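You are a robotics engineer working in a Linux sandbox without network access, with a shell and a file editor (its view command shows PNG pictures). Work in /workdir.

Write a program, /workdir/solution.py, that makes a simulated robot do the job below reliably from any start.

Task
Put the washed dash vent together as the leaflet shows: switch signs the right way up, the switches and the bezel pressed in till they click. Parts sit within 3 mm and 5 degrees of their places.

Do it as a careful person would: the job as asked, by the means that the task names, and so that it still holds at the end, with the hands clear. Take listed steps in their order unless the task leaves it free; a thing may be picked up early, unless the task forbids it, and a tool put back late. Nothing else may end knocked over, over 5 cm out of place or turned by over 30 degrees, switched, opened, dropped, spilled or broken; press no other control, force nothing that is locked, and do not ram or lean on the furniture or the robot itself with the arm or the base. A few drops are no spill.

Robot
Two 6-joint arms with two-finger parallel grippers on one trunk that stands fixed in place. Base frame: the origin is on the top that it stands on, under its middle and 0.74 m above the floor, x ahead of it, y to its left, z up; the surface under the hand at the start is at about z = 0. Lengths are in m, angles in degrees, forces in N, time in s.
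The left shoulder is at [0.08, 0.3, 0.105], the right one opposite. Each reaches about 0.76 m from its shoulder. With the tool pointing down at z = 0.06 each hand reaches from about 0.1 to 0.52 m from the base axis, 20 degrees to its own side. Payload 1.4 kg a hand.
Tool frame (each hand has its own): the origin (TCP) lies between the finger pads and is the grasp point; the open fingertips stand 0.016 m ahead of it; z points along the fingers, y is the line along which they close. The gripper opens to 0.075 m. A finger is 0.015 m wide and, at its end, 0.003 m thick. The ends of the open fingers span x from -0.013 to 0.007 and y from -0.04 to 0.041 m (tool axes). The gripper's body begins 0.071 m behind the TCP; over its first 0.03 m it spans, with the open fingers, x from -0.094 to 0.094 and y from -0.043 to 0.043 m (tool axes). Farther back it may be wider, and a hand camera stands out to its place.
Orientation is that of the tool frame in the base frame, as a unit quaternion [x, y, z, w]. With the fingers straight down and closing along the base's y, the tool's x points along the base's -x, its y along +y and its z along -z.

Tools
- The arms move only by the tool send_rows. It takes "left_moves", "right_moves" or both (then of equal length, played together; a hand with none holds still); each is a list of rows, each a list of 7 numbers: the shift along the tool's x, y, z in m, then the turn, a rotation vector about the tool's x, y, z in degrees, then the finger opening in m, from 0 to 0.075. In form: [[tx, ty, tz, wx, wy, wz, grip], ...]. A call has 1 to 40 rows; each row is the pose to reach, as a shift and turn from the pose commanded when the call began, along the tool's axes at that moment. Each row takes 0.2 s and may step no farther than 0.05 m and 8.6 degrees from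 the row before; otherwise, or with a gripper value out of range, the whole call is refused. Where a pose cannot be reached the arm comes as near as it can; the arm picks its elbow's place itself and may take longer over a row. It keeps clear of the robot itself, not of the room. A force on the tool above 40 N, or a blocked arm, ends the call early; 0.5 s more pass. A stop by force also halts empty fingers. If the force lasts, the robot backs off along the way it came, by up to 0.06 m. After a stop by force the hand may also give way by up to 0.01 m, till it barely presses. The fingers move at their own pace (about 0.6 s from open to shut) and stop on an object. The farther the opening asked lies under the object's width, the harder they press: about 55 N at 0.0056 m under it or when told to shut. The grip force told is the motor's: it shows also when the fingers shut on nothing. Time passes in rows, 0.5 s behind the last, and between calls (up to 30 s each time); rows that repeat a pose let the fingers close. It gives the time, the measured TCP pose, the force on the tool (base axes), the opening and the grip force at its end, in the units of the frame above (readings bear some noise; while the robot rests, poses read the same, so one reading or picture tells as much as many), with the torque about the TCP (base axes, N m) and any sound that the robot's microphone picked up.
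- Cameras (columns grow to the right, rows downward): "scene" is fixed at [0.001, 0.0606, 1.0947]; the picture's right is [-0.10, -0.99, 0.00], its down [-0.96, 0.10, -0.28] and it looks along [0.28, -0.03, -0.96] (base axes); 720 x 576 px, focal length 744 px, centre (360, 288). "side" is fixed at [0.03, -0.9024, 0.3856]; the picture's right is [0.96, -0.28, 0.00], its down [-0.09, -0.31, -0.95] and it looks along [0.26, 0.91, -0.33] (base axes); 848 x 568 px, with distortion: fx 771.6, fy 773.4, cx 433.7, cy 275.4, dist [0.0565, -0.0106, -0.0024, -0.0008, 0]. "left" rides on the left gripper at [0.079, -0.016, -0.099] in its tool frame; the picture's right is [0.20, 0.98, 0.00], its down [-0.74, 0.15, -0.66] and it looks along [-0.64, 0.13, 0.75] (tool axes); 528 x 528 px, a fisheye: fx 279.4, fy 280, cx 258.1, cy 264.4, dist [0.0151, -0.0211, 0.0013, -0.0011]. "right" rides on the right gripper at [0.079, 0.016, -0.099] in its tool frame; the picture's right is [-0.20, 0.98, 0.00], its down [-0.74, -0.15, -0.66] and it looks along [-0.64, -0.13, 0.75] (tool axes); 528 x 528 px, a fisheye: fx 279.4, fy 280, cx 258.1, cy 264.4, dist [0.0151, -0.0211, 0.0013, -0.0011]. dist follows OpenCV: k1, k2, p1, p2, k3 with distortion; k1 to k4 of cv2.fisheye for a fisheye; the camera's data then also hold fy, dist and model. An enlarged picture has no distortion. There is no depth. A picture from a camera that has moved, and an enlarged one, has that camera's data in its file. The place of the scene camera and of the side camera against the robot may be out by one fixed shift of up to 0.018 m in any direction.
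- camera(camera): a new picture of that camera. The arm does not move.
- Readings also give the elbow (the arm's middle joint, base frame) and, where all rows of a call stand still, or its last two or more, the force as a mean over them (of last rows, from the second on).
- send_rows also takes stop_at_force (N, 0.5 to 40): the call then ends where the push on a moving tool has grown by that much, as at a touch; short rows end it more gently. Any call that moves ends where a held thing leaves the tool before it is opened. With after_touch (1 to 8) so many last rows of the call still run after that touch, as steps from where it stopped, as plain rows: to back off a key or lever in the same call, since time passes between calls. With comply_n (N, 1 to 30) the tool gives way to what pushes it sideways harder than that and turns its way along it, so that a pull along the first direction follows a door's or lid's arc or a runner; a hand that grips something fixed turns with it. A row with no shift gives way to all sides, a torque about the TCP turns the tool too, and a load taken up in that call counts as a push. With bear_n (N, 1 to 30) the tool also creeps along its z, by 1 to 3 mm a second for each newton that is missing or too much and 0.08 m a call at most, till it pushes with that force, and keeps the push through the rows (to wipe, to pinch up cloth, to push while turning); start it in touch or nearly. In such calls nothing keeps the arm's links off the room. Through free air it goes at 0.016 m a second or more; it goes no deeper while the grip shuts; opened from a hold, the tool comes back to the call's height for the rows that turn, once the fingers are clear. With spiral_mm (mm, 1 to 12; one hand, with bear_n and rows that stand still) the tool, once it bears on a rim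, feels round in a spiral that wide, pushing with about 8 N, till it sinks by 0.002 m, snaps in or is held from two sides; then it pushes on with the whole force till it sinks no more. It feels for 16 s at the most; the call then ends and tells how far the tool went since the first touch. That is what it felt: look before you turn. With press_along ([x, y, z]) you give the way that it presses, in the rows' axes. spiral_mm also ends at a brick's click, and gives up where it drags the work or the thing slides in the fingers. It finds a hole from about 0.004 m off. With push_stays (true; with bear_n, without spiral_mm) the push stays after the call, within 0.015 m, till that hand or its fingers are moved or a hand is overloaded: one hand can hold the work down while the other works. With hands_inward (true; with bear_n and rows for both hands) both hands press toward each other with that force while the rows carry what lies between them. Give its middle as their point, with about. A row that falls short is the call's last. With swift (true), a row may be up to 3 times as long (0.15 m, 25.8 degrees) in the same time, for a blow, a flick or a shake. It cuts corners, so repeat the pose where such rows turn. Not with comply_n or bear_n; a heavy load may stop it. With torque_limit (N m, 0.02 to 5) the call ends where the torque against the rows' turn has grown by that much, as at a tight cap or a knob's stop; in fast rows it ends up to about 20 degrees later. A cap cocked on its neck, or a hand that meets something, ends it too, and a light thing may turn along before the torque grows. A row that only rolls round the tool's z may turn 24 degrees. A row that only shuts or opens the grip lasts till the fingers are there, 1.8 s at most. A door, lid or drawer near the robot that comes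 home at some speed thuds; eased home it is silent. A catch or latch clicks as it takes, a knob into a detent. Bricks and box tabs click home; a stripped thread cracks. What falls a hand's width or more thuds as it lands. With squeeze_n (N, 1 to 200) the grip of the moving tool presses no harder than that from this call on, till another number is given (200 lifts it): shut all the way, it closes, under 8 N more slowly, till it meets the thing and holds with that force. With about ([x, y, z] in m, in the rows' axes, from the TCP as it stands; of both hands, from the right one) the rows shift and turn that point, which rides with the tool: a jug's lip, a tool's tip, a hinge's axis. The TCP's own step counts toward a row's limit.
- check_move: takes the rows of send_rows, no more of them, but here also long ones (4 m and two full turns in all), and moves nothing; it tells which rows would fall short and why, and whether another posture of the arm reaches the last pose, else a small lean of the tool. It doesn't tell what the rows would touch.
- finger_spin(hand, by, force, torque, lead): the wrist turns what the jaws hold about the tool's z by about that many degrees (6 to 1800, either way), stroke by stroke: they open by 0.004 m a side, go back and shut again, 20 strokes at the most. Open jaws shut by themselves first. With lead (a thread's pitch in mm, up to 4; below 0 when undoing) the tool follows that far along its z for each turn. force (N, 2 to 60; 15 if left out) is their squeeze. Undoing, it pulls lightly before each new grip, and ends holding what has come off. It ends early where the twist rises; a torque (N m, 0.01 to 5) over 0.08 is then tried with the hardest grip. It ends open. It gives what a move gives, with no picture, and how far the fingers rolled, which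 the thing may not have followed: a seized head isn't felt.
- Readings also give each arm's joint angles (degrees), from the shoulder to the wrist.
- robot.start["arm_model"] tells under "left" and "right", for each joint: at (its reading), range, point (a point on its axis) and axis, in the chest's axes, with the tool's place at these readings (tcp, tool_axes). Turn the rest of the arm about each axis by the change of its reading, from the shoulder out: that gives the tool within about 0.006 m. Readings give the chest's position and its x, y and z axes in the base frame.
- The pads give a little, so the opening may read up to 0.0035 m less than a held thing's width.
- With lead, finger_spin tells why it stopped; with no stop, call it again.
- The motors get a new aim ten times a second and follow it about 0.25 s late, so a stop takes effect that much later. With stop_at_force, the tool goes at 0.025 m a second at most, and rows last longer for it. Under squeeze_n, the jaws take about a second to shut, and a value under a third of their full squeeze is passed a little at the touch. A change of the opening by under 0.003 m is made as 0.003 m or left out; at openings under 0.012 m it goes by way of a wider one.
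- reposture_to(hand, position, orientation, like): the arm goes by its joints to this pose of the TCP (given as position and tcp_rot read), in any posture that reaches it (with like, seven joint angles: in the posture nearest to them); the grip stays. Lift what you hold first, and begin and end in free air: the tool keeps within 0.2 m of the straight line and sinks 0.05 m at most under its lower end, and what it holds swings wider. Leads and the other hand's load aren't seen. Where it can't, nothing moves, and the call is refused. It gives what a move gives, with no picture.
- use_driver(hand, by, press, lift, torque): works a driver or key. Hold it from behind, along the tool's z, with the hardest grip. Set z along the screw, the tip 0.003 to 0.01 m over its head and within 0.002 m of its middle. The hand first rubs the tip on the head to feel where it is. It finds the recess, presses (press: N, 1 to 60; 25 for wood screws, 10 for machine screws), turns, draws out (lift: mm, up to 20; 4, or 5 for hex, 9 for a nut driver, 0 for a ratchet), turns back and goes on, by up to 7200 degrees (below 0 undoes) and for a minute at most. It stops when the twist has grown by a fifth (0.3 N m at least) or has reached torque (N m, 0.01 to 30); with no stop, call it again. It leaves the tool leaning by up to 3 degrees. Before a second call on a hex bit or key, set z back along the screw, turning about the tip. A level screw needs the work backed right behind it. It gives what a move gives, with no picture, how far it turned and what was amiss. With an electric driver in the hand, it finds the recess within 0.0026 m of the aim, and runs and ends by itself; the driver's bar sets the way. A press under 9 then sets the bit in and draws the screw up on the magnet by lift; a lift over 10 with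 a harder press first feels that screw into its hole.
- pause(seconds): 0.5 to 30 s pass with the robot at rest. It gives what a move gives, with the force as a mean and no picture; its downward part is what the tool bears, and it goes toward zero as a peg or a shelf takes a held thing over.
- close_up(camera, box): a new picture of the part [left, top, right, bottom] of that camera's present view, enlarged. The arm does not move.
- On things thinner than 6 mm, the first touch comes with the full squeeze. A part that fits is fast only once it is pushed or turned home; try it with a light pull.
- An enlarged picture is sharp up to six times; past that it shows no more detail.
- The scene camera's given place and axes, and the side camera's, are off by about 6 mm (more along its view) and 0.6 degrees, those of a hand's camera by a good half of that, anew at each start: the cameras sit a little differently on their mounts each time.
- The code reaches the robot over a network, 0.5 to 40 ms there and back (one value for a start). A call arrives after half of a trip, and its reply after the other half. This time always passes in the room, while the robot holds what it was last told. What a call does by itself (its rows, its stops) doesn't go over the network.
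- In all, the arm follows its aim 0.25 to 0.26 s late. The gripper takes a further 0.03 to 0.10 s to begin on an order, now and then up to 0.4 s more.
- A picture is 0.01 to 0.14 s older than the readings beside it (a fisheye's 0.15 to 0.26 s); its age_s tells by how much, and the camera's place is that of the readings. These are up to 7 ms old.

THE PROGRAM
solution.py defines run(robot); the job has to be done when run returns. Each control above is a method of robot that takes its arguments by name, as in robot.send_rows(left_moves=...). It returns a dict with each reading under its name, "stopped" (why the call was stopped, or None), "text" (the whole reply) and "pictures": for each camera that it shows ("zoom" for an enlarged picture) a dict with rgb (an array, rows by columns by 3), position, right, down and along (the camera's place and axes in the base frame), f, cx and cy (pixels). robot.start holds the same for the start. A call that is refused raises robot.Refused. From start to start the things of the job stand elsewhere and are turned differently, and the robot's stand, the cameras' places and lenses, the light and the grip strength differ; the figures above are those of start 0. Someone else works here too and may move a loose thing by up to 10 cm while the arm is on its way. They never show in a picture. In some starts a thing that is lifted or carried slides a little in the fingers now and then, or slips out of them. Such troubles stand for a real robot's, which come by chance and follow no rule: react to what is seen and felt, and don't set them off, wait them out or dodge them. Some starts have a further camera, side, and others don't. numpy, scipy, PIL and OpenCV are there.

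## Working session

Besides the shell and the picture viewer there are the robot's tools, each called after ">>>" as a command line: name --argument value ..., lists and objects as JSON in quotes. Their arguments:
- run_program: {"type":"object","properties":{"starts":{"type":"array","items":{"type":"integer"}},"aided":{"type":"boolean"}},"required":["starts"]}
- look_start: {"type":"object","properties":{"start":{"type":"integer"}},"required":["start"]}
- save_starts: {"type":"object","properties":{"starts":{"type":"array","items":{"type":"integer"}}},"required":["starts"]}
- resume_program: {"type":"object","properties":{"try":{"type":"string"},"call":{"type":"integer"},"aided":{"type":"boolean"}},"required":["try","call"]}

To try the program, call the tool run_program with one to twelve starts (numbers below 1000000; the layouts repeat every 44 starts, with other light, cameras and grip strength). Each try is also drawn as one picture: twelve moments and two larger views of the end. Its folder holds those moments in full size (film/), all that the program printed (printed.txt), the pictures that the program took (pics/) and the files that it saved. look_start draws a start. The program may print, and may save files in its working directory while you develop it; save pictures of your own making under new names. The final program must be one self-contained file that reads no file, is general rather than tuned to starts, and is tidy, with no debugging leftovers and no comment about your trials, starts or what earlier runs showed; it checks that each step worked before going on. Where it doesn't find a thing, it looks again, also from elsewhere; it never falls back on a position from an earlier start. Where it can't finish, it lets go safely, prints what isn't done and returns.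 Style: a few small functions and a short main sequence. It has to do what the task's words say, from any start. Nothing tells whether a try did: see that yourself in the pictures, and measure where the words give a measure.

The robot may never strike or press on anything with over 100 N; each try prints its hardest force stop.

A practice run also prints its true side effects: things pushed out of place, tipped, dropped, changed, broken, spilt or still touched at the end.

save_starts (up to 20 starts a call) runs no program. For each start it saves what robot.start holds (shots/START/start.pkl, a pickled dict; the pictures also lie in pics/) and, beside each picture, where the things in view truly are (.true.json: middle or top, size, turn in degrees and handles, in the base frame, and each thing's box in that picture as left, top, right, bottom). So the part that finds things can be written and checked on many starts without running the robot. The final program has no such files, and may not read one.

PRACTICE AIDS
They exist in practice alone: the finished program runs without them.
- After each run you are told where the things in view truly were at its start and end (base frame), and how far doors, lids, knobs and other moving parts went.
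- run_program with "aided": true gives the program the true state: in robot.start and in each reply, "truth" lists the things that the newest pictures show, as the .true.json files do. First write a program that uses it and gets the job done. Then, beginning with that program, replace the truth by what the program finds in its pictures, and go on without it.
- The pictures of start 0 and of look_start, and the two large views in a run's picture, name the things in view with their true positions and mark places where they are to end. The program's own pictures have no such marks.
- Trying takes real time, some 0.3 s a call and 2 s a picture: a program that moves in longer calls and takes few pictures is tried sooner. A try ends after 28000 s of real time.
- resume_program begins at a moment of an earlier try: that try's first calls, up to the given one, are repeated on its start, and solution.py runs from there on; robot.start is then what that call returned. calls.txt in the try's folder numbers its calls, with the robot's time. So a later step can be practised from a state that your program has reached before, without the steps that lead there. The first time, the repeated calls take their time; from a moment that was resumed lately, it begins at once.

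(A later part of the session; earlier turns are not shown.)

```bash
cd /workdir && cat src/j_bench.py src/k_seeing.py
```

```text
# ---------------------------------------------------------------- the bench

LOOKOUTS = [(-90, 90), (110, 90), (0, 380), (250, 300), (-170, 200), (0, 0)]     # where each hand looks, on its own side


def viewpoints(slant, distances=(200, 240, 280), rolls=(0,)):
    """Poses of a tool whose camera looks at the origin, from that many degrees off the upright."""
    return [turn(y=180 - slant) @ shift(z=-distance) @ turn(z=roll) @ turn(y=aside) @ shift(-79, 0, 99)
            for distance in distances for roll in rolls for aside in (22, 10, 0)]


STEEP, SHALLOW, FROM_AFAR = viewpoints(30), viewpoints(45), viewpoints(55, (280, 340, 400), range(0, 360, 45))
BROADSIDE = yaws((45, 135, 70, 90, 110, 250, 270, 290, 225, 315))


class Bench:
    """The robot, and what it knows of the things on the table."""

    def __init__(self, robot):
        self.scene, self.arms = SceneCamera(robot), [Arm(robot, side) for side in ("left", "right")]
        self.base, self.leaflet = self.scene.base(), self.scene.leaflet()
        self.fixed = [(SURROUNDS, np.eye(4)), (TRUNK, self.base), (LEAFLET_STAND, self.leaflet)]
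        self.parts, self.missed, self.stale = [], [], True
        self.watcher = None     # the arm whose camera looks at a vane in the other hand
        self.latest = self.arms[0], PARKED      # the arm that was last sent somewhere, and its posture there
        for arm in self.arms:
            arm.base = self.base

    def other(self, arm):
        return self.arms[arm is self.arms[0]]

    def holder(self, part):
        return next((arm for arm in self.arms if arm.load is part), None)

    def lying(self, without=None):
        """The parts that no hand holds."""
        return [part for part in self.parts if part is not without and not self.holder(part)]

    def loose(self, kind):
        return [part for part in self.parts if part.kind is kind and not part.seated]

    def forget(self, part):
        self.parts.remove(part)
        self.missed.append(part)
        self.stale = True

    def ground(self, without=None):
        return Ground(self.fixed + [(part.shape, part.frame) for part in self.lying(without)])

    def go(self, arm, joints):
        if arm.chain.room(joints) < 1:
            raise Setback(f"the {arm.side} arm can't reach there")
        arm.travel(route(arm, self.other(arm), self.ground(), joints))

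    def park(self, arm):
        if np.abs(arm.joints - PARKED).max() > 5:
            self.go(arm, PARKED)

    def visit(self, arm, tool):
        """Takes a hand to a pose, with an empty other arm out of its way, and finds where it truly is."""
        if not self.other(arm).load:
            self.park(self.other(arm))
        self.latest = arm, arm.solve(tool)
        self.go(*self.latest)
        if arm.mounted < 0.7 and not arm.load:
            arm.find_mount()
        self.locate(arm)

    def approach(self, arms, tools, opening, depth=0):
        """Takes an empty hand to the easiest of these poses that is clear, and from which it could go that deep."""
        ground, costs = self.ground(), []
        free = ground.clearance(place(tools, np.vstack(hand_points(opening))), 40) > 30
        for arm in arms:
            joints, other = arm.solve(tools), self.other(arm)
            clear = (arm_clear(arm, ground, joints) > 0) & (not other.load or apart(arm.balls(joints), other.balls(other.joints)) > 30)
            cost = strain(arm, joints) + strain(arm, arm.solve(shift(z=-depth) @ tools)) + 5 * tools[:, 2, 2] + tools[:, 2, 3] / 100
            costs.append(np.where(free & clear, cost + norm(joints - arm.joints, axis=1) / 80, np.inf))
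        if np.isinf(np.min(costs)):
            raise Setback("no hand gets there")
        side, way = np.unravel_index(np.argmin(costs), np.shape(costs))
        arms[side].grip = opening
        self.visit(arms[side], tools[way])
        return arms[side], tools[way]

    def overlook(self, arms, frame, sides=EVERY_WAY, views=STEEP + SHALLOW):
        """Takes a hand to where its camera has a good view of a place, from one of these sides; gives its arm."""
        return self.approach(arms, (frame @ sides[:, None] @ views).reshape(-1, 4, 4), 40)[0]

    def hiding(self, arm, without=None):
        """The things that may hide something from a hand's camera, with their poses in its frame."""
        near = [part for part in self.lying(without) if norm(part.frame[:2, 3] - arm.tool()[:2, 3]) < 160 or part.on_housing()]
        held = [(arm.load.shape, inv(arm.hold["pose"] @ arm.mount))] if arm.load not in (None, without) else []
        other = self.other(arm)
        return [(part.shape, inv(arm.eye()) @ part.frame) for part in near] + held + [
            (hand_shape(round(other.opening)), inv(arm.eye()) @ other.tool())]

    def locate(self, arm):
        """Corrects an arm's errors from where its camera sees the housing and the racks."""
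        picture, expected, hiding = arm.look(), inv(arm.eye()), self.hiding(arm)
        doubt = 4 * arm.doubt_at(np.eye(4)) + spread(1, 1, 1, 0.05, 0.05, 0.05)
        fit = search_edges(picture, FIXTURES, [expected], 12, doubt, hiding, 2, 2)
        if fit.support < 0.72 and len(picture.edges_of(FIXTURES, expected, hiding)[0]) > 300:
            guesses = [turn(*turned) @ expected for turned in itertools.product((-4, 0, 4), (-4, 0, 4), range(-9, 10, 3))]
            wider = search_edges(picture, FIXTURES, guesses, 30, spread(30, 30, 20, 6, 6, 6), hiding, 2, 8)
            note("  locate wider %.2f %.2f" % (fit.support, wider.support))
            if wider.support > max(fit.support + 0.1, 0.7):
                fit, arm.doubt = wider, arm.doubt + FIRST_DOUBT / 4
        before = arm.tool()
        if fit.support > 0.62 and fit.least > 0.4 and fit.count > 60:
            arm.learn(fit)
        note("  locate", arm.side, "%.2f %.2f" % (fit.support, fit.least), fit.count, gap(before, arm.tool()))

    def register(self, arm, picture):
        """Corrects an arm's errors from a close picture of the housing."""
        doubt = 4 * arm.doubt_at(np.eye(4)) + spread(0.5, 0.5, 0.5, 0.05, 0.05, 0.05)
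        fit = fit_edges(picture, HOUSING, inv(arm.eye()), doubt, self.hiding(arm), (12, 6, 3, 2))
        before = arm.tool()
        if fit.support > 0.6 and fit.count > 40:
            arm.learn(fit)
        note("  register %.2f" % fit.support, fit.count, gap(before, arm.tool()))

    def trust(self, camera, part):
        """Lowers a find's score where it can't lie, where none was found before, or where a close look should show it better."""
        sunk = Ground(self.fixed).clearance(place(part.frame, part.shape.points)[:, None], 0) < -14
        if sunk.mean() > 0.2 or (camera is not self.scene and part.score < 0.5):
            part.score = 0
        elif camera is self.scene:
            part.score *= 0.6 ** sum(other.kind is part.kind and norm(other.middle() - part.middle()) < 10 for other in self.missed)
        return part

    def search(self, camera):
        """Looks through a camera for the parts that are still missing."""
        bodies = [box(100, 294, (0, TOP)), box(50, 336, (0, 27)), place(self.leaflet @ LEANING, LEAFLET.corners)]
        bodies += [place(self.base, solid.corners) for solid in TRUNK.solids[1:]]
        bodies += [middle + box(*[1.4 * size] * 3) for arm in self.arms if arm is not camera
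                   for middle, size in zip(arm.balls(arm.joints), BALLS)]
        overview = Overview(camera, bodies)
        for kind, count in KINDS.items():
            if missing := count - sum(part.kind is kind for part in self.parts):
                self.parts += overview.find(kind, missing, self.lying(), functools.partial(self.trust, camera))
        note("survey", [(part.kind.name[:4], *part.frame[:3, 3].round().astype(int).tolist(), round(float(part.score), 2)) for part in self.lying() if not part.seated])

    def survey(self, kind):
        """Finds the loose parts anew. If none of this kind shows, the hands go and look."""
        for arm in self.arms:
            self.park(arm)
        self.parts, self.stale = [part for part in self.parts if part.seated], False
        self.search(self.scene)
        for (x, y), arm in itertools.product(LOOKOUTS, self.arms):
            if self.loose(kind):
                return
            with contextlib.suppress(Setback):
                self.search(self.overlook([arm], shift(x, arm.sign * y, 40)))
        raise Setback(f"no {kind.name} is to be seen")

# ---------------------------------------------------------------- looking closely

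class Glance:
    """An enlarged picture of a hand's camera, in which a part is sought up to that many mm from where it was."""

    def __init__(self, bench, arm, part, margin):
        self.picture, self.kind = arm.look(around(part.corners(), margin + 5)), part.kind
        if part.on_housing():
            bench.register(arm, self.picture)
        self.back, self.seated = inv(arm.eye()), [other for other in bench.parts if other.seated]
        self.hiding = bench.hiding(arm, part) + [(HOUSING if part.on_housing() else FIXTURES, self.back)]
        self.scale = self.picture.focal[0] / norm(place(self.back, part.middle()))

    def seek(self, guesses, reach, doubt, tries=4):
        """The best fit within reach mm of the guessed poses, with its pose in the work frame."""
        fit = search_edges(self.picture, self.kind.shape, self.back @ guesses, reach * self.scale, doubt, self.hiding,
                           tries=tries, possible=self.possible)
        fit = right_way_round(self.picture, self.kind, fit, self.hiding)
        fit.frame = inv(self.back) @ fit.frame
        return fit

    def possible(self, fit):
        """Whether the part would be clear of the housing and of the other parts there."""
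        part = Part(self.kind, inv(self.back) @ fit.frame)
        return not (HOUSING.solids[0].pierced(place(part.frame, part.shape.points)) or any(part.holds(other.middle()) for other in self.seated))


def right_way_round(picture, kind, fit, hiding=()):
    """A fit, or a turn of it that has the same outline and suits the sign better."""
    fits = [fit_edges(picture, kind.shape, fit.frame @ guise, spread(*[1] * 6), hiding, (4, 2)) for guise in kind.guises]
    len(fits) > 1 and note("  guises %.2f |" % fit.score, " ".join("%.2f" % one.score for one in fits))
    return best(fits) if best(fits).score > max(fits[0].score, fit.score) + 0.05 else fit


def sight(bench, arm, part, off):
    """Finds a part again with a hand's camera. It may lie that many mm from where it was seen."""
    glance, axes = Glance(bench, arm, part, off), pose(axes=part.frame[:3, :3])
    holder = bench.holder(part)
    raised, play = holder or part.on_housing(), 0.7 if part.at_home() else off
    doubt = told_in(axes, spread(play, play, *((off, 5, 5) if raised else (0.6, 2.5, 2.5)), play)) + 4 * arm.doubt_at(part.frame)
    fit = glance.seek(part.frame @ inv(axes) @ yaws(np.array((0, -0.6, 0.6)) * play) @ axes, off, doubt)
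    if off > 5 and not raised and (fit.support < 0.65 or fit.score < 0.7 and not part.at_home() or not part.sighted):
        anyhow = glance.seek(lying_at(part.kind, part.middle()), off, spread(5, 5, 5, 8, 8, 8), tries=14)
        note("  sight any %.2f %.2f" % (anyhow.support, anyhow.least), "first %.2f %.2f" % (fit.support, fit.least))
        fit = anyhow if anyhow.score > fit.score + (0.12 if part.sighted else 0.02) else fit
    note("  sight", part.kind.name, "%.2f %.2f" % (fit.support, fit.least), fit.count, np.r_[(fit.frame - part.frame)[:3, 3], gap(part.frame, fit.frame)[3:]], vs(part, fit.frame))
    snap("sight", glance.picture, [(part.shape, glance.back @ fit.frame)], glance.hiding, back=glance.back, guess=part.frame, off=off, kind=part.kind.name)
    if fit.score < 0.35:
        if not raised:
            bench.forget(part)
        raise Setback(f"the {part.kind.name} is not where it was")
    turned = part.sighted and not part.is_near(fit.frame, np.inf, 25)
    part.move(fit.frame)
    part.sighted = True
    if turned:
        if holder:
            holder.hold["pose"], holder.play = inv(part.frame) @ holder.tool(), 3
        raise Setback(f"the {part.kind.name} doesn't lie as it did")


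def check_hold(arm, picture=None, hiding=(), widely=True):
    """Finds how a part lies in the fingers: as it did, unless it has plainly slid."""
    kind, back, play = arm.load.kind, inv(arm.mount), arm.play
    in_tool, pinched = inv(arm.hold["pose"]), shift(z=-PINCH) @ inv(arm.hold["pose"])
    picture = picture or arm.look(around(place(arm.tool() @ in_tool, kind.shape.corners), 12))
    scale = picture.focal[0] / norm((back @ in_tool)[:3, 3])
    doubt = told_in(pinched, spread(play, 0.4, play, 1.2, 1.7 * play, 0.8))
    fit = search_edges(picture, kind.shape, [back @ in_tool], play * scale, doubt, hiding, 3 if play > 1 else 1, 2)
    if fit.score < 0.7 and widely:
        guesses = [back @ shift(z=PINCH) @ turn(y=slid) @ turn(x=lean) @ pinched for slid in range(-42, 43, 6) for lean in (0, 11, -11)]
        slid = search_edges(picture, kind.shape, guesses, 18 * scale, told_in(pinched, spread(6, 0.7, 6, 4, 5, 1.5)), hiding, tries=10)
        note("  hold wider %.2f %.2f" % (slid.support, slid.least), slid.count, "first %.2f %.2f" % (fit.support, fit.least))
        fit = slid if slid.score > max(fit.score + 0.15, 0.62) and slid.support > fit.support + 0.08 else fit
    fit = right_way_round(picture, kind, fit, hiding)
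    found = kind.twin(arm.mount @ fit.frame, in_tool)
    note("  hold %.2f %.2f" % (fit.support, fit.least), fit.count, gap(np.eye(4), shift(z=-PINCH) @ found @ inv(pinched)), "op %.1f" % arm.opening, vs(arm.load, arm.eye() @ fit.frame))
    snap("hold", picture, [(kind.shape, fit.frame)], hiding, mount=arm.mount, taken=inv(in_tool), eye=arm.eye(), kind=kind.name)
    if fit.score > 0.45:
        arm.hold["pose"], arm.play = inv(found), 0.4 if fit.score > 0.65 else play
        if norm(gap(in_tool, found)[3:]) > 25:
            raise Setback(f"the {kind.name} doesn't lie in the fingers as it should")


def check_across(bench, arm):
    """Has the watcher find how a vane has slid and tipped in the fingers, whose own camera sees it only edge-on."""
    part, pinch, pinched = arm.load, arm.tool() @ shift(z=PINCH), shift(z=-PINCH) @ inv(arm.hold["pose"])
    part.frame = pinch @ pinched
    glance = Glance(bench, bench.watcher, part, 30)
    guesses = np.array([pinch @ turn(y=slid) @ pinched for slid in range(-24, 25, 4)])
    fit = glance.seek(guesses, 8, told_in(pinched, spread(4, 0.6, 4, 1.5, 4, 0.8)), tries=6)
    slid = gap(pinch, fit.frame @ inv(pinched)) * (1, 0, 1, 0, 1, 0)
    note("  across %.2f %.2f" % (fit.support, fit.least), fit.count, gap(pinch, fit.frame @ inv(pinched)), vs(part, fit.frame))
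    snap("across", glance.picture, [(part.shape, glance.back @ fit.frame)], glance.hiding, back=glance.back, pinch=pinch, pinched=pinched, kind=part.kind.name)
    if fit.score > 0.55:
        arm.hold["pose"] = inv(shift(z=PINCH) @ twist(slid) @ pinched)


def aim_at(bench, arm, goal):
    """Looks at the held part and the housing together; tells how far the part is from a pose."""
    corners = place(np.array([goal, arm.tool() @ inv(arm.hold["pose"])]), arm.load.shape.corners).reshape(-1, 3)
    picture = arm.look(around(np.vstack([corners, goal[:3, 3] + box(70, 70, 0)]), 8))
    bench.register(arm, picture)
    check_hold(arm, picture, [(HOUSING, inv(arm.eye()))], widely=not bench.watcher)
    if bench.watcher:
        check_across(bench, arm)
    note("  aim off", gap(goal, arm.tool() @ inv(arm.hold["pose"])))
    return gap(goal, arm.tool() @ inv(arm.hold["pose"]))


def caught_at(kind, seat):
    """Poses in which a part may be caught on its way into its seat."""
    return np.array([shift(z=up) @ seat @ turn(x=roll) @ turn(y=pitch) for up in np.arange(2, kind.travel + 12, 8)
                     for roll in (0, 12, -12, 28, -28) for pitch in (0, 6, -6, 14, -14, 24, -24)])


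def inspect(bench, part, seat):
    """Looks at a part on the housing, from several sides if need be, and tells whether it is in its seat."""
    for needed in (0.7, 0.6, 0.6, 0.5):
        arm = bench.overlook(bench.arms, pose(part.frame[:3, 3], seat[:3, :3]), BROADSIDE[2:-2], STEEP)
        glance = Glance(bench, arm, part, 25)
        fit = glance.seek(seat[None], 0.5, spread(0.7, 0.5, 0.7, 3, 1, 0.7) + arm.doubt_at(seat), tries=1)
        note("  inspect", part.kind.name, "seat %.2f %.2f" % (fit.support, fit.least), fit.count, gap(seat, fit.frame), vs(part, seat))
        snap("inspect", glance.picture, [(part.shape, glance.back @ fit.frame)], glance.hiding, back=glance.back, seat=seat, kind=part.kind.name)
        if fit.support < 0.6:
            astray = best(glance.seek(guesses, 15, spread(4, 4, 4, 10, 6, 6), tries=25)
                          for guesses in (caught_at(part.kind, seat), lying_at(part.kind, part.middle())))
            note("  astray %.2f %.2f" % (astray.support, astray.least), astray.count, gap(seat, astray.frame), vs(part, astray.frame))
            snap("astray", glance.picture, [(part.shape, glance.back @ astray.frame)], glance.hiding)
            fit = astray if astray.score > max(fit.support + 0.1, needed) else fit
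        if fit.support > 0.52:
            part.move(fit.frame)
            return part.is_near(seat, 3.5, 10)
        arm.shunned.append(arm.joints)
    bench.forget(part)
    raise Setback(f"the {part.kind.name} is not to be seen on the housing")
```

```bash
cd /workdir && cat src/l_skills.py src/m_main.py; cat sm.py lg.sh sn.py mkres.py
```

```text
# ---------------------------------------------------------------- taking and putting

def stance(bench, arm, part, frame, grip, skews=SQUARE):
    """The tool's pose for a part at a pose, how high above that the way is free, and the skew that it takes."""
    ground = bench.ground(part)
    options = [(*stances(arm, ground, part.shape, frame[None], np.array([grip]), *skew), skew) for skew in skews]
    costs, tools, lifts, skew = min(options, key=lambda option: option[0][0])
    if np.isinf(costs[0]):
        raise Setback(f"the {arm.side} hand has no room at the {part.kind.name}")
    return tools[0], lifts[0], skew


def holds(arm, grip):
    return max(grip["width"] - 4, 1.2) < arm.opening < grip["width"] + 2.5


def close_on(arm, part, grip):
    arm.set_grip(0)
    note("  closed %.1f of %.1f" % (arm.opening, grip["width"]))
    if not holds(arm, grip):
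        arm.set_grip(grip["width"] + 2 * SLACK)
        part.sighted = False
        raise Setback(f"the {arm.side} hand missed the {part.kind.name}")
    slid = gap(grip["pose"], inv(part.frame) @ arm.tool()) * (1, 0, 1, 0, 1, 0)
    arm.load, arm.hold, arm.play = part, grip.copy(), 1.5
    arm.hold["pose"] = grip["pose"] @ twist(slid)


def let_go(arm, frame, slack=SLACK):
    """Opens the fingers on a part that is to come to rest at a pose."""
    arm.load.frame, arm.load = frame, None
    arm.set_grip(arm.hold["width"] + 2 * slack)


def rise(arm, height):
    start = arm.tool()
    arm.glide(shift(z=min(height, 18)) @ start)
    if height > 20:
        arm.glide(shift(z=height) @ start, 20)


def back_off(arm):
    arm.glide(arm.tool() @ shift(z=-20))
    arm.glide(arm.tool() @ shift(z=-70), 15)


def pick(bench, arm, part, grip):
    arm.grip = grip["width"] + 2 * SLACK
    tool, lift, skew = stance(bench, arm, part, part.frame, grip, SKEWED)
    note("pick", part.kind.name, arm.side, part.frame[:3, 3], "width", grip["width"], "tool z", tool[:3, 2] * 10, skew)
    bench.visit(arm, shift(z=lift) @ tool)
    sight(bench, arm, part, 12)
    tool, lift, _ = stance(bench, arm, part, part.frame, grip, [skew])
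    above = part.corners()[:, 2].max() + 8 - place(tool, (0, 0, 16))[2]
    arm.reach(shift(z=min(above, lift)) @ tool, 12)
    sight(bench, arm, part, 4)
    tool, lift, _ = stance(bench, arm, part, part.frame, grip, [skew])
    arm.reach(tool)
    if norm(gap(tool, arm.tool())[:3]) > 6:
        raise Setback(f"the {arm.side} hand doesn't get to the {part.kind.name}")
    if grip["floor"] and (floor := bench.ground(part).clearance(place(arm.tool(), hand_points(round(arm.opening))[0]), 1)) < 11:
        arm.glide(shift(z=-floor - 2.5) @ arm.tool())
    close_on(arm, part, grip)
    rise(arm, lift)
    check_hold(arm)


def bring(bench, arm, frame):
    """Takes the held part to where it is free above a pose, and tells how high that is."""
    lift = stance(bench, arm, arm.load, frame, arm.hold)[1]
    bench.visit(arm, shift(z=lift) @ frame @ arm.hold["pose"])
    return lift


def put_down(bench, arm, frame):
    note("put down", arm.load.kind.name, frame[:3, 3])
    lift = bring(bench, arm, frame)
    check_hold(arm)
    tool = stance(bench, arm, arm.load, frame, arm.hold)[0]
    arm.reach(shift(z=12) @ tool, 12)
    arm.glide(shift(z=-2.5) @ tool, 4)
    let_go(arm, frame)
    rise(arm, lift)


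def set_aside(bench, arm):
    """Puts the held part on the table in whichever way is easiest."""
    part, ground = arm.load, bench.ground()
    frames = table_poses(bench.arms, ground, part.kind, (part.kind.rests[:, None] @ EITHER_WAY).reshape(-1, 4, 4))
    costs = efforts(bench.arms, ground, part.shape, frames, np.array([arm.hold]))[bench.arms.index(arm), :, 0]
    put_down(bench, arm, frames[costs.argmin()])
    part.sighted = False


def hand_over(bench, giver, frame, grip):
    note("hand over", giver.load.kind.name, "from", giver.side)
    part, taker = giver.load, bench.other(giver)
    bench.visit(giver, frame @ giver.hold["pose"])
    check_hold(giver)
    part.frame, taker.grip = giver.tool() @ inv(giver.hold["pose"]), grip["width"] + 2 * SLACK
    bench.go(taker, taker.solve(part.frame @ grip["pose"] @ shift(z=-90)))
    bench.locate(taker)
    for off, behind in ((16, 25), (4, 0)):
        sight(bench, taker, part, off)
        taker.reach(part.frame @ grip["pose"] @ shift(z=-behind), 10 if behind else 6)
    close_on(taker, part, grip)
    let_go(giver, part.frame)
    back_off(giver)
    bench.park(giver)
    check_hold(taker)


# ---------------------------------------------------------------- seating

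def hover(bench, arm, goal, height):
    """Holds a part still at that height over a pose, and looks how it is placed."""
    arm.reach(shift(z=height) @ goal @ arm.hold["pose"], 12)
    arm.settle(shift(z=height) @ goal @ arm.hold["pose"])
    aim_at(bench, arm, goal)


def lower(bench, arm, goal, beyond):
    """Lowers a part to a pose, aiming that far beyond it, and tells how far off it has come to rest."""
    arm.glide(shift(z=-beyond) @ goal @ arm.hold["pose"], 3.5)
    return aim_at(bench, arm, goal)


def drop_in(bench, arm, seat, mouth):
    """Sets a vane's tabs on their slots, lets it go and nudges it to both sides, so that it drops."""
    for along in (0, 0, 1.5, -1.5, 3, -3):
        hover(bench, arm, mouth @ shift(x=along), 20)
        off = lower(bench, arm, mouth @ shift(x=along), 2)
        if 2 < off[2] < 7:
            off = lower(bench, arm, mouth @ shift(x=along), 5)
        if off[2] < 2 and abs(off[0]) < 1.3 and abs(off[1]) < 3.5 and norm(off[3:]) < 6:
            break
    else:
        raise Setback(f"the {arm.load.kind.name} doesn't go in")
    let_go(arm, seat, 3)
    start = shift(z=-3) @ arm.tool()
    for side in (1, -1, 0):
        arm.glide(start @ shift(y=side * 7), 2)
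    arm.set_grip(arm.hold["width"] + 2 * SLACK)


def feel_in(bench, arm, seat, mouth):
    """Sets a part on the mouth of its place, feels round till it sinks in, and lets it go in its seat."""
    for _ in range(3):
        hover(bench, arm, mouth, 8)
        height = lower(bench, arm, mouth, 7)[2]
        if height > -3:
            if not arm.send([arm.aim] * 3, bear_n=6, spiral_mm=3, press_along=(-arm.tool()[2, :3]).tolist()):
                arm.send([arm.solve(shift(z=-15) @ arm.tool())], stop_at_force=1)
            height = aim_at(bench, arm, mouth)[2]
        if height < -1.5 and lower(bench, arm, seat, 2)[2] < max(5, arm.load.kind.travel / 2):
            return let_go(arm, seat, 4)
    raise Setback(f"the {arm.load.kind.name} doesn't go in")


def fit_in(bench, arm, seat, twin):
    """Puts the held part in its seat; twin is the pose at the seat's mouth in which its grip was planned."""
    kind, mouth = arm.load.kind, shift(z=arm.load.kind.travel) @ seat
    arm.hold["pose"] = inv(mouth) @ twin @ arm.hold["pose"]
    note("seat", kind.name, arm.side, mouth[:3, 3], "tool z", (mouth @ arm.hold["pose"])[:3, 2] * 10)
    for one in bench.arms:
        one.clicked = False
    bring(bench, arm, mouth)
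    bench.watcher = None
    if kind.name.endswith("vane"):
        with contextlib.suppress(Setback):
            bench.watcher = bench.overlook([bench.other(arm)], mouth, BROADSIDE, FROM_AFAR)
        note("  watcher", bench.watcher and (bench.watcher.eye()[:3, 3], bench.watcher.joints))
    aim_at(bench, arm, mouth)
    (drop_in if kind.name.endswith("vane") else feel_in)(bench, arm, seat, mouth)
    rise(arm, 35)


def press(arm):
    """Presses straight down, harder and harder, till it clicks or the force is high; then eases off."""
    start = arm.aim
    for aim in arm.chain.solve(pose(np.outer(np.arange(8, 121, 8), (0, 0, -1))) @ arm.chain.forward(start)):
        if arm.chain.room(aim) < 0.5 or arm.send([aim] * 3) or arm.clicked or arm.force[2] > 37:
            break
        note("   press", arm.force, place(arm.tool(), (0, 0, 16)))
    note("  pressed", arm.clicked, arm.force, place(arm.tool(), (0, 0, 16)))
    arm.send(arm.spaced([arm.aim, start, start], 20))


def come_down(bench, spot, opening, depth):
    """Brings the fingertips of a hand that could go that much deeper to 5 mm over a place; gives the arm and its pose there."""
    tools = np.array([shift(z=45) @ spot @ way @ turn(y=180 + tilt) @ shift(z=-16) for way in EITHER_WAY for tilt in (0, 12, -12)])
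    arm, tool = bench.approach(bench.arms, tools, opening, 45 + depth)
    arm.reach(shift(z=-30) @ tool, 12)
    bench.register(arm, arm.look(spot[:3, 3] + box(110, 110, 0)))
    arm.reach(shift(z=-40) @ tool)
    return arm, shift(z=-45) @ tool


def straighten(bench, seat):
    """Squeezes the knob of a slider that leans in its slots."""
    arm, tool = come_down(bench, shift(z=0.5) @ seat, 22, 0)
    arm.settle(tool)
    note("  straighten", gap(tool, arm.tool()))
    for opening in (0, 22):
        arm.set_grip(opening)
    rise(arm, 30)


def press_home(bench, kind, seat):
    """Presses a part with the fingertips until it clicks; a next try is made in another posture."""
    arm, tool = come_down(bench, seat, kind.push, 90)
    arm.glide(tool)
    press(arm)
    rise(arm, 30)
    arm.shunned.append(bench.latest[1])

# ---------------------------------------------------------------- the job

SLIDERS = [(SLIDER, shift(0, y, 72.5) @ ACROSS) for y in (67, -67)]     # they tip easily, so they are looked at again
JOB = [*((SHORT, shift(0, y, 42.8)) for y in (86, 48, -48, -86)),
       *SLIDERS,
       *((LONG, shift(x, y, 72.5) @ ACROSS) for y in (67, -67) for x in (23, -23)),
       *((THUMBWHEEL, shift(0, y, 62)) for y in (131, -131)),
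       (HAZARD_SWITCH, shift(27, 0, 81)), (DEMISTER_SWITCH, shift(0, 0, 81)), (LOCK_SWITCH, shift(-27, 0, 81)),
       *SLIDERS, (FRONT, shift(z=75.5)), *SLIDERS]


def calibrate(bench, arm):
    """Finds a hand's camera on its hand, and the arm's errors over the housing."""
    for x, y in ((0, 160), (-20, 0)):
        bench.overlook([arm], shift(x, arm.sign * y, TOP + 20))


def next_step(bench, part, seat):
    ground, grips = bench.ground(part), part.kind.grips
    if holder := bench.holder(part):
        grips = np.append(grips, holder.hold)
        starts = np.full((2, len(grips)), np.inf)
        starts[bench.arms.index(holder), -1] = 0
    else:
        starts = efforts(bench.arms, ground, part.shape, part.frame[None], grips, SKEWED)[:, 0]
    return plan(bench.arms, ground, part, grips, starts, shift(z=part.kind.travel) @ seat @ part.kind.twins)


def advance(bench, part, seat):
    """Takes a part one step nearer to its seat."""
    if not (part.sighted or part.on_housing() or bench.holder(part)):
        sight(bench, bench.overlook(bench.arms, shift(*part.middle())), part, 12)
    step = next_step(bench, part, seat)
    if step.arm.load is not part:
        pick(bench, step.arm, part, step.grip)
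    elif step.action == "table":
        put_down(bench, step.arm, step.frame)
    elif step.action == "hand":
        hand_over(bench, step.arm, step.frame, step.next_grip)
    else:
        fit_in(bench, step.arm, seat, step.frame)


def choose(bench, kind, seat):
    """The part to go on with: one that is in this seat or under way, else the least tried of its kind."""
    for part in bench.parts:
        if part.kind is kind and (part.is_near(seat, 1, 1) if part.seated else bench.holder(part) or part.on_housing()):
            return part
    if bench.stale or not bench.loose(kind):
        bench.survey(kind)
    return min(bench.loose(kind), key=lambda part: (part.tries, -part.score))


def install(bench, kind, seat):
    """Sees to it that a part of this kind sits upright in this seat and, if it is one that clicks, has clicked."""
    part = choose(bench, kind, seat)
    part.seated, part.tries = False, part.tries + 1
    if part.tries % 4 == 0 and bench.holder(part):
        set_aside(bench, bench.holder(part))
    for _ in range(8):
        if bench.holder(part) or not part.on_housing() or not inspect(bench, part, seat):
            advance(bench, part, seat)
        elif kind is SLIDER and not part.is_near(seat, 3.5, 3):
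            straighten(bench, seat)
        elif kind.push is not None and not any(arm.clicked for arm in bench.arms):
            press_home(bench, kind, seat)
        else:
            part.frame, part.seated = seat, True
            return
    raise Setback(f"the {kind.name} doesn't get to its place")


def withdraw(bench, arm):
    """Takes a hand clear of what it was at, and finds out whether it still holds its part."""
    arm.send([arm.aim])
    if (part := arm.load) and not holds(arm, arm.hold):
        let_go(arm, arm.tool() @ inv(arm.hold["pose"]))
        if not part.on_housing():
            bench.forget(part)
    if not arm.load and bench.other(arm).load and norm((arm.tool() - bench.other(arm).tool())[:3, 3]) < 100:
        back_off(arm)
    if (room := bench.ground().clearance(place(arm.tool(), bulk(arm)), MARGIN)) < MARGIN:
        rise(arm, min(MARGIN + 10 - room, 60))


def persist(bench, action, *arguments, tries=4):
    """Does something, and after each setback again in another posture; tells whether it got done."""
    for arm in bench.arms:
        arm.shunned.clear()
    for _ in range(tries):
        try:
            action(bench, *arguments)
            return True
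        except Exception as trouble:
            note("SETBACK", repr(trouble), [(one.name, one.lineno) for one in traceback.extract_tb(trouble.__traceback__)[-4:]])
            print("setback:", trouble)
        arm, posture = bench.latest
        arm.shunned.append(posture)
        for arm in bench.arms:
                withdraw(bench, arm)
    return False


def run(robot):
    bench, steps = Bench(robot), list(JOB)
    for arm in bench.arms:
        persist(bench, calibrate, arm)
    while steps and persist(bench, install, *steps[0], tries=12):
        steps.pop(0)
    for arm in bench.arms:
        if arm.load:
            persist(bench, set_aside, arm)
        persist(bench, Bench.park, arm)
    missing = [kind.name for kind, count in KINDS.items() if sum(part.kind is kind and part.seated for part in bench.parts) < count]
    print("not done: " + ", ".join(missing) if missing else "the vent is put together")
# sm.py RUN... : summary
import sys,glob,re,pickle,numpy as np
for pat in sys.argv[1:]:
  for d in sorted(glob.glob('runs/%s*'%pat),key=lambda s:(s[:8],int(s.split('start')[1]))):
    L=open(d+'/log.txt').read().splitlines(); steps=[]; last=0; aims=0
    for l in L:
        if ' aim off' in l: aims+=1
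        m=re.match(r'\s*([\d.]+) (done|FAILED) (\w+)',l)
        if m: t=float(m[1]); steps.append('%s%s%d/%d'%(m[3][:2],'!' if m[2]=='FAILED' else '',t-last,aims)); last=t; aims=0
    real=[l for l in L if ' real ' in l]
    print(d[5:],' '.join(steps),real and real[-1].split()[-1],'nowatch',sum('watcher None' in l for l in L),'straighten',sum('straighten [' in l for l in L),'astray',sum(' astray ' in l for l in L))
    for l in L:
        if 'SETBACK' in l: print('     ',re.sub(r'\s+',' ',l.split('SETBACK')[0]),re.sub(r"Setback\(|; the commanded.*?\)'\)|\(|\)|'|, \d+",'',l.split('SETBACK')[1])[:170])
#!/bin/bash
# lg.sh run_dir from to  : compact log
grep -v examine $1/log.txt | sed -e ':a;N;$!ba;s/\n *\[\(s[0-9]*\)_[a-z]*\]/ \1/g' | sed 's/  */ /g; s/\[ /[/g; s/\. / /g; s/ \]/]/g' | cut -c1-${W:-170} | awk -v a=${2:-0} -v b=${3:-99999} '{t=$1+0; if ($1 ~ /^[0-9.]+$/) last=t; if (last>=a && last<=b) print}'
import sys,glob
from mont import mont
d=sys.argv[1]; fs=[glob.glob('%s/s%03d_*.jpg'%(d,int(k)))[0] for k in sys.argv[2:]]
mont(fs,'v/a.png',min(4,len(fs)),0.85 if len(fs)>3 else 1,[f.split('/')[-1] for f in fs])
# mkres.py RUN STATE first [last]: a build that goes on from a saved state with JOB[first:last]
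import sys,subprocess
run,state,first=sys.argv[1:4]; last=sys.argv[4] if len(sys.argv)>4 else ''
open('x_res.py','w').write('''
def run(robot):
    bench=restore(Spy(robot),'/workdir/runs/%s/state_%s.pkl'); bench.watcher=None
    for step in JOB[%s:%s]:
        if not persist(bench,install,*step,tries=4): break
    for arm in bench.arms: persist(bench,Bench.park,arm)
'''%(run,state,first,last))
subprocess.run('python3 build.py x_dev.py x_r1.py x_res.py',shell=True)
```

```bash
cd /workdir && python3 sm.py 032; nproc; free -g | head -2
```

```text
032_start6 sh112/3 sh61/3 sh59/3 sh57/3 sl60/3 sl124/3 lo68/3 lo75/9 lo56/3 lo35/3 th98/4 th45/4 ha60/4 de60/4 lo231/29 sl3/0 sl2/0 be81/4 sl2/0 sl2/0 1325 nowatch 1 straighten 0 astray 0
       107.2   the left arm fell short stopped in row 33 left hand: the arm was blocked [visit, park, go, travel]
       376.2   the left hand has no room at the slider vane [install, advance, pick, stance]
       470.1   the left arm fell short stopped in row 21 left hand: the arm was blocked [visit, park, go, travel]
       614.8   the left arm fell short stopped in row 36 left hand: the arm was blocked [visit, park, go, travel]
       720.3   the thumbwheel is not where it was [install, advance, pick, sight]
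      1056.9   "the lock switch doesnt go in" [install, advance, fit_in, feel_in]
      1160.2   "the lock switch doesnt go in" [install, advance, fit_in, feel_in]
      1229.7   the right hand missed the bezel [install, advance, pick, close_on]
032_start7 sh108/3 sh70/3 sh67/3 sh49/3 sl114/3 sl101/3 lo70/3 lo56/4 lo55/3 lo66/3 th58/4 th53/4 ha170/4 de104/4 lo64/4 sl15/0 sl2/0 be61/4 sl3/0 sl20/0 1254 nowatch 0 straighten 0 astray 1
       885.6   the hazard switch is not where it was [install, advance, pick, sight]
       926.3   "the right hand doesnt get to the hazard switch" [persist, install, advance, pick]
       934.1   the right arm fell short None [pick, visit, go, travel]
032_start8 sh122/5 sh64/3 sh55/3 sh57/3 sl216/3 sl103/3 lo68/3 lo51/3 lo50/3 lo69/3 th104/4 th53/4 ha57/4 de90/4 lo61/4 sl15/0 sl2/0 be62/4 sl2/0 sl2/0 1287 nowatch 0 straighten 1 astray 0
       332.5   the left arm was stopped stopped in row 4 left hand: the held thing left the tool [advance, pick, rise, glide]
       373.8   the left arm was stopped stopped in row 4 left hand: the held thing left the tool [advance, pick, rise, glide]
       522.8   the left arm fell short None [pick, visit, go, travel]
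       861.3   the thumbwheel is not where it was [persist, install, advance, sight]
032_start9 sh108/3 sh69/3 sh86/3 sh51/3 sl84/3 sl115/3 lo79/5 lo57/3 lo50/3 lo67/3 th41/4 th39/4 ha82/4 de73/4 lo113/5 sl15/0 sl2/0 be70/4 sl15/0 sl2/0 1169 nowatch 0 straighten 2 astray 0
       201.0   "the right hand doesnt get to the short vane" [persist, install, advance, pick]
2
               total        used        free      shared  buff/cache   available
Mem:               3           0           3           0           0           3
```

```bash
cd /workdir && W=200 ./lg.sh runs/032_start7 865 985; echo ------; W=200 ./lg.sh runs/032_start9 175 215
```

```text
 866.2 register 0.88 276 [0.1 -0.1 -0.1 0 0 -0.1]
 866.2 hold wider 0.77 0.72 35 first 0.90 0.72
 866.2 hold 0.90 0.72 42 [-0.1 0.1 -0.1 0.8 -0.1 -0.2] op 8.1 TRUE [0 -132 66.] err [-0.3 0.5 0.8] tilt 104/0 yaw 89 s129
 866.2 aim off [-0.3 -0.5 4.8 -0.6 -0.3 0.3]
 873.2 locate right 0.88 0.84 500 [-0.5 -0 -0.3 0 -0.1 0.1]
 873.2 register 0.92 500 [-0 0 0.2 -0 0 -0.1]
 873.2 inspect thumbwheel seat 0.88 0.79 84 [0.2 0.2 -0 -0.2 0.1 -0.6] TRUE [0 -131 62.] err [0 0 0.] tilt 101/0 yaw 90 s130
 873.2 done thumbwheel [0 -131.] real 876
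 873.2 state 539
 876.6 locate right 0.95 0.94 226 [-1.3 0.1 0.1 0 -0.2 -0]
 876.6 guises 0.74 | 0.74 0.28 0.56 0.27
 876.6 guises 0.75 | 0.75 0.27 0.56 0.27
 876.6 sight any 0.76 0.73 first 0.76 0.72
 876.6 sight hazard switch 0.76 0.72 435 [0.3 0.2 0.4 -0.6 -0.3 -0] TRUE [285 -304 14.] err [1.2 0.1 0.4] tilt 0/0 yaw 19 s131
 876.6 plan hazard switch cost 6.7 first 5.9
 876.6 pick hazard switch right [286.1 -303.9 28.3] width 26.0 tool z [2 3.3 -9.2] (12, -20)
 885.6 locate right 0.76 0.74 500 [-0.4 -0.5 0 0.1 -0.1 -0]
 885.6 guises 0.02 | 0.03 0.02 0.02 0.02
 885.6 guises 0.02 | 0.02 0.02 0.02 0.02
 885.6 sight any 0.03 0.02 first 0.03 0.02
 885.6 sight hazard switch 0.03 0.02 424 [15.3 13 0.5 -0.3 0 0.3] TRUE [337 -218 14.] err [-35.4 -72.9 0.9] tilt 0/0 yaw 21 s132
 885.6 SETBACK Setback('the hazard switch is not where it was') [('install', 1810), ('advance', 1783), ('pick', 1583), ('sight', 1445)]
 896.5 survey [('beze', 164, -18, 17, 0.95), ('haza', 337, -218, 28, 0.82), ('demi', 361, -273, 28, 0.79), ('lock', 209, -266, 28, 0.75)]
 909.9 locate right 0.97 0.93 141 [-0.8 0.9 -0.3 -0.1 -0.2 0.1]
 909.9 guises 0.79 | 0.79 0.26 0.58 0.25
 909.9 guises 0.79 | 0.79 0.26 0.58 0.25
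 909.9 sight any 0.80 0.78 first 0.80 0.77
 909.9 sight hazard switch 0.80 0.77 435 [-0 -0.1 0.8 -0.3 -0.8 0.2] TRUE [337 -218 14.] err [-0.2 -0.2 0.7] tilt 0/0 yaw 21 s133
 909.9 plan hazard switch cost 20.7 first 13.8
 909.9 pick hazard switch right [336.9 -218.2 28.7] width 26.0 tool z [3.2 5 -8] (-22, -20)
 917.9 locate right 0.95 0.92 380 [2.2 0.7 0.1 -0.1 0.2 -0.2]
 917.9 guises 0.84 | 0.83 0.35 0.56 0.39
 917.9 sight hazard switch 0.87 0.81 277 [-0.3 -0.2 0.5 0.2 -0.2 -0] TRUE [337 -218 14.] err [-0.5 -0.4 1.2] tilt 0/0 yaw 21 s134
 920.8 reach [-5.9 -5.2 -0.2 0.8 -0.7 0.6]
 921.7 reach [-4.7 -4.5 1.7 0.6 -0.6 0.2]
 922.6 reach [-5.4 -2.5 -0.3 0.3 -0.7 0.1]
 922.6 guises 0.83 | 0.83 0.37 0.61 0.38
 922.6 sight hazard switch 0.85 0.81 385 [0.2 -1.5 -0.8 -0.2 0.2 0.1] TRUE [337 -218 14.] err [-0.3 -1.9 0.3] tilt 0/0 yaw 21 s135
 924.2 reach [-4.7 -1.9 2.7 0.4 -0.4 0.2]
 925.2 reach [-7.2 -3.6 4 0.3 -0.2 0.3]
 926.3 reach [-5.3 -5.8 3.9 1.1 -0.1 0.6]
 926.3 SETBACK Setback("the right hand doesn't get to the hazard switch") [('persist', 1840), ('install', 1810), ('advance', 1783), ('pick', 1591)]
 930.5 plan hazard switch cost 23.7 first 16.8
 930.5 pick hazard switch right [336.7 -219.8 28.3] width 26.0 tool z [3.2 5 -8] (-22, -20)
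 934.1 SETBACK Setback('the right arm fell short (None)') [('pick', 1582), ('visit', 1302), ('go', 1291), ('travel', 839)]
 935.6 plan hazard switch cost 26.9 first 20.0
 935.6 pick hazard switch right [336.7 -219.8 28.3] width 26.0 tool z [3.2 5 -8] (-22, -20)
 939.0 locate right 0.95 0.93 373 [1.2 0.4 -0.5 -0.1 0.1 -0.1]
 939.0 guises 0.89 | 0.87 0.36 0.58 0.38
 939.0 sight hazard switch 0.91 0.88 283 [-5.9 2.5 0.7 0.3 -0.4 -4.9] TRUE [331 -217 14.] err [-0.3 -0.3 1] tilt 0/0 yaw 16 s136
 941.8 reach [-8.9 -5.9 3.7 1 -0.2 0.5]
 942.8 reach [-5.2 -3.8 2.6 0.7 -0.1 0]
 943.7 reach [-4.6 -2.5 1.9 0.4 -0.1 0.2]
 943.7 guises 0.86 | 0.86 0.37 0.63 0.37
 943.7 sight hazard switch 0.87 0.85 384 [0.1 -0.5 0.2 -0.4 0.3 -0] TRUE [331 -217 14.] err [-0.1 -0.9 1.2] tilt 0/0 yaw 16 s137
 945.4 reach [-2.3 -2.5 -1.3 0.1 0.2 -0.3]
 946.3 reach [-2.5 -3.1 -0.8 0.4 0.1 -0]
 947.2 reach [-3 -1.9 -0.2 0.1 -0.2 0]
 948.2 closed 26.9 of 26.0
 951.6 hold wider 0.53 0.47 296 first 0.21 0.15
 951.6 guises 0.18 | 0.18 0.16 0.14 0.16
 951.6 hold 0.21 0.15 281 [0.5 0.1 0.9 0.1 0.4 0.1] op 26.9 TRUE [328 -214 135.] err [2.1 -5.7 0.8] tilt 6/21 yaw -3 s138
 951.6 plan hazard switch cost 6.8 first 0.0
 951.6 put down hazard switch [70 -435 28.]
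 960.8 locate right 0.85 0.82 500 [-0.4 -0.6 -0.1 0.2 0.1 -0]
 960.8 hold wider 0.63 0.56 300 first 0.18 0.10
 960.8 guises 0.14 | 0.14 0.11 0.09 0.11
 960.8 hold 0.18 0.10 281 [0.6 0.1 0.7 0.1 -0.5 -0] op 26.9 TRUE [70 -444 64.] err [-2.1 5.9 1.6] tilt 25/1 yaw 169 s139
 962.8 reach [1.5 2.6 3.1 -0.6 -0.3 0.2]
 963.7 reach [0.8 2.6 1.8 -0.6 0 -0.2]
 964.6 reach [0.3 1.5 1.5 -0.3 0.1 -0.2]
 969.7 pick hazard switch right [70 -435 28.] width 26.0 tool z [-0.6 -3.4 -9.4] (0, 0)
 975.8 locate right 0.94 0.89 115 [1.5 -0.1 -0.1 0 0.2 -0.3]
 975.8 guises 0.61 | 0.61 0.39 0.58 0.40
 975.8 guises 0.51 | 0.51 0.27 0.47 0.27
 975.8 sight any 0.56 0.46 first 0.67 0.55
 975.8 sight hazard switch 0.67 0.55 421 [0.2 -8.8 0.4 -0.2 -0.8 1.5] TRUE [71 -444 14.] err [-0.9 0 0.4] tilt 0/0 yaw 172 s140
 978.9 reach [-0.6 -4.6 3.2 0.3 0.1 0.6]
 979.8 reach [-0.2 -3.9 3 0.8 0.2 0]
 980.7 reach [-0.7 -1.5 1.6 0.4 -0 0.1]
 980.7 guises 0.58 | 0.58 0.23 0.57 0.23
 980.7 sight hazard switch 0.65 0.51 439 [0.9 1.1 0.1 0.1 0.3 0.1] TRUE [71 -444 14.] err [0.1 1.1 0.5] tilt 0/0 yaw 172 s141
 982.4 reach [-1.4 -2.4 3.8 0.6 -0.1 -0]
 983.3 reach [-1.2 -1.8 1.5 0.1 -0.2 0.2]
 984.2 reach [-2.2 -2.2 1.2 0.1 -0.1 0.4]
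------
 178.6 locate left 0.94 0.92 500 [-1.6 2 -1.1 -0.6 -0.1 0.4]
 178.6 register 0.97 500 [-0.3 -0.2 0.2 -0.1 0.1 0.1]
 178.6 inspect short vane seat 0.73 0.30 208 [0.4 0.2 -0 -1.9 -0.4 0.1] TRUE [0 48 31.] err [0 0 0.3] tilt 0/0 yaw 180 s020
 178.6 done short vane [0 48.] real 186
 178.6 state 105
 178.6 pick short vane right [2 -275 27.] width 4.0 tool z [0 1.7 -9.8] (0, 0)
 193.8 locate right 0.87 0.86 500 [0 0.4 -0.2 -0.1 0 0]
 193.8 sight short vane 0.71 0.65 178 [-0.8 0.1 -0.5 4.9 0 -0.4] TRUE [2 -275 16.] err [0.2 0.1 -0.9] tilt 0/4 yaw -90 s021
 195.5 reach [2.6 2.6 6.6 -0.4 0.7 0.4]
 196.4 reach [2.5 4.6 4.8 -0.5 0.7 0.4]
 197.3 reach [2.2 3.9 4.2 -0.4 0.6 0.4]
 197.3 sight short vane 0.62 0.61 177 [0.2 0.2 -0.2 -3.7 0.1 0.3] TRUE [2 -275 16.] err [-0.4 0.3 -1.2] tilt 0/1 yaw -90 s022
 198.9 reach [2.5 5.3 0.2 -0.6 0.7 0.6]
 199.8 reach [2.2 5.9 0.8 -0.7 0.7 0.5]
 201.0 reach [2.8 6 0.8 -0.7 0.7 0.8]
 201.0 SETBACK Setback("the right hand doesn't get to the short vane") [('persist', 1840), ('install', 1810), ('advance', 1783), ('pick', 1591)]
 205.2 pick short vane right [66 -275 27.] width 4.0 tool z [-0 -1.7 -9.8] (0, 0)
 211.5 locate right 0.85 0.82 500 [1.4 0.2 -1.1 -0.1 0.6 -0.1]
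 211.5 sight short vane 0.93 0.70 140 [-0.2 0.1 0 -1 0.3 -0.1] TRUE [66 -275 16.] err [-0.4 0.2 -0.5] tilt 0/1 yaw -90 s023
 213.3 reach [-1 -2.9 4.1 0.3 0.1 0.2]
 214.2 reach [-0.4 -4 3.9 0.6 0.1 0.1]
```

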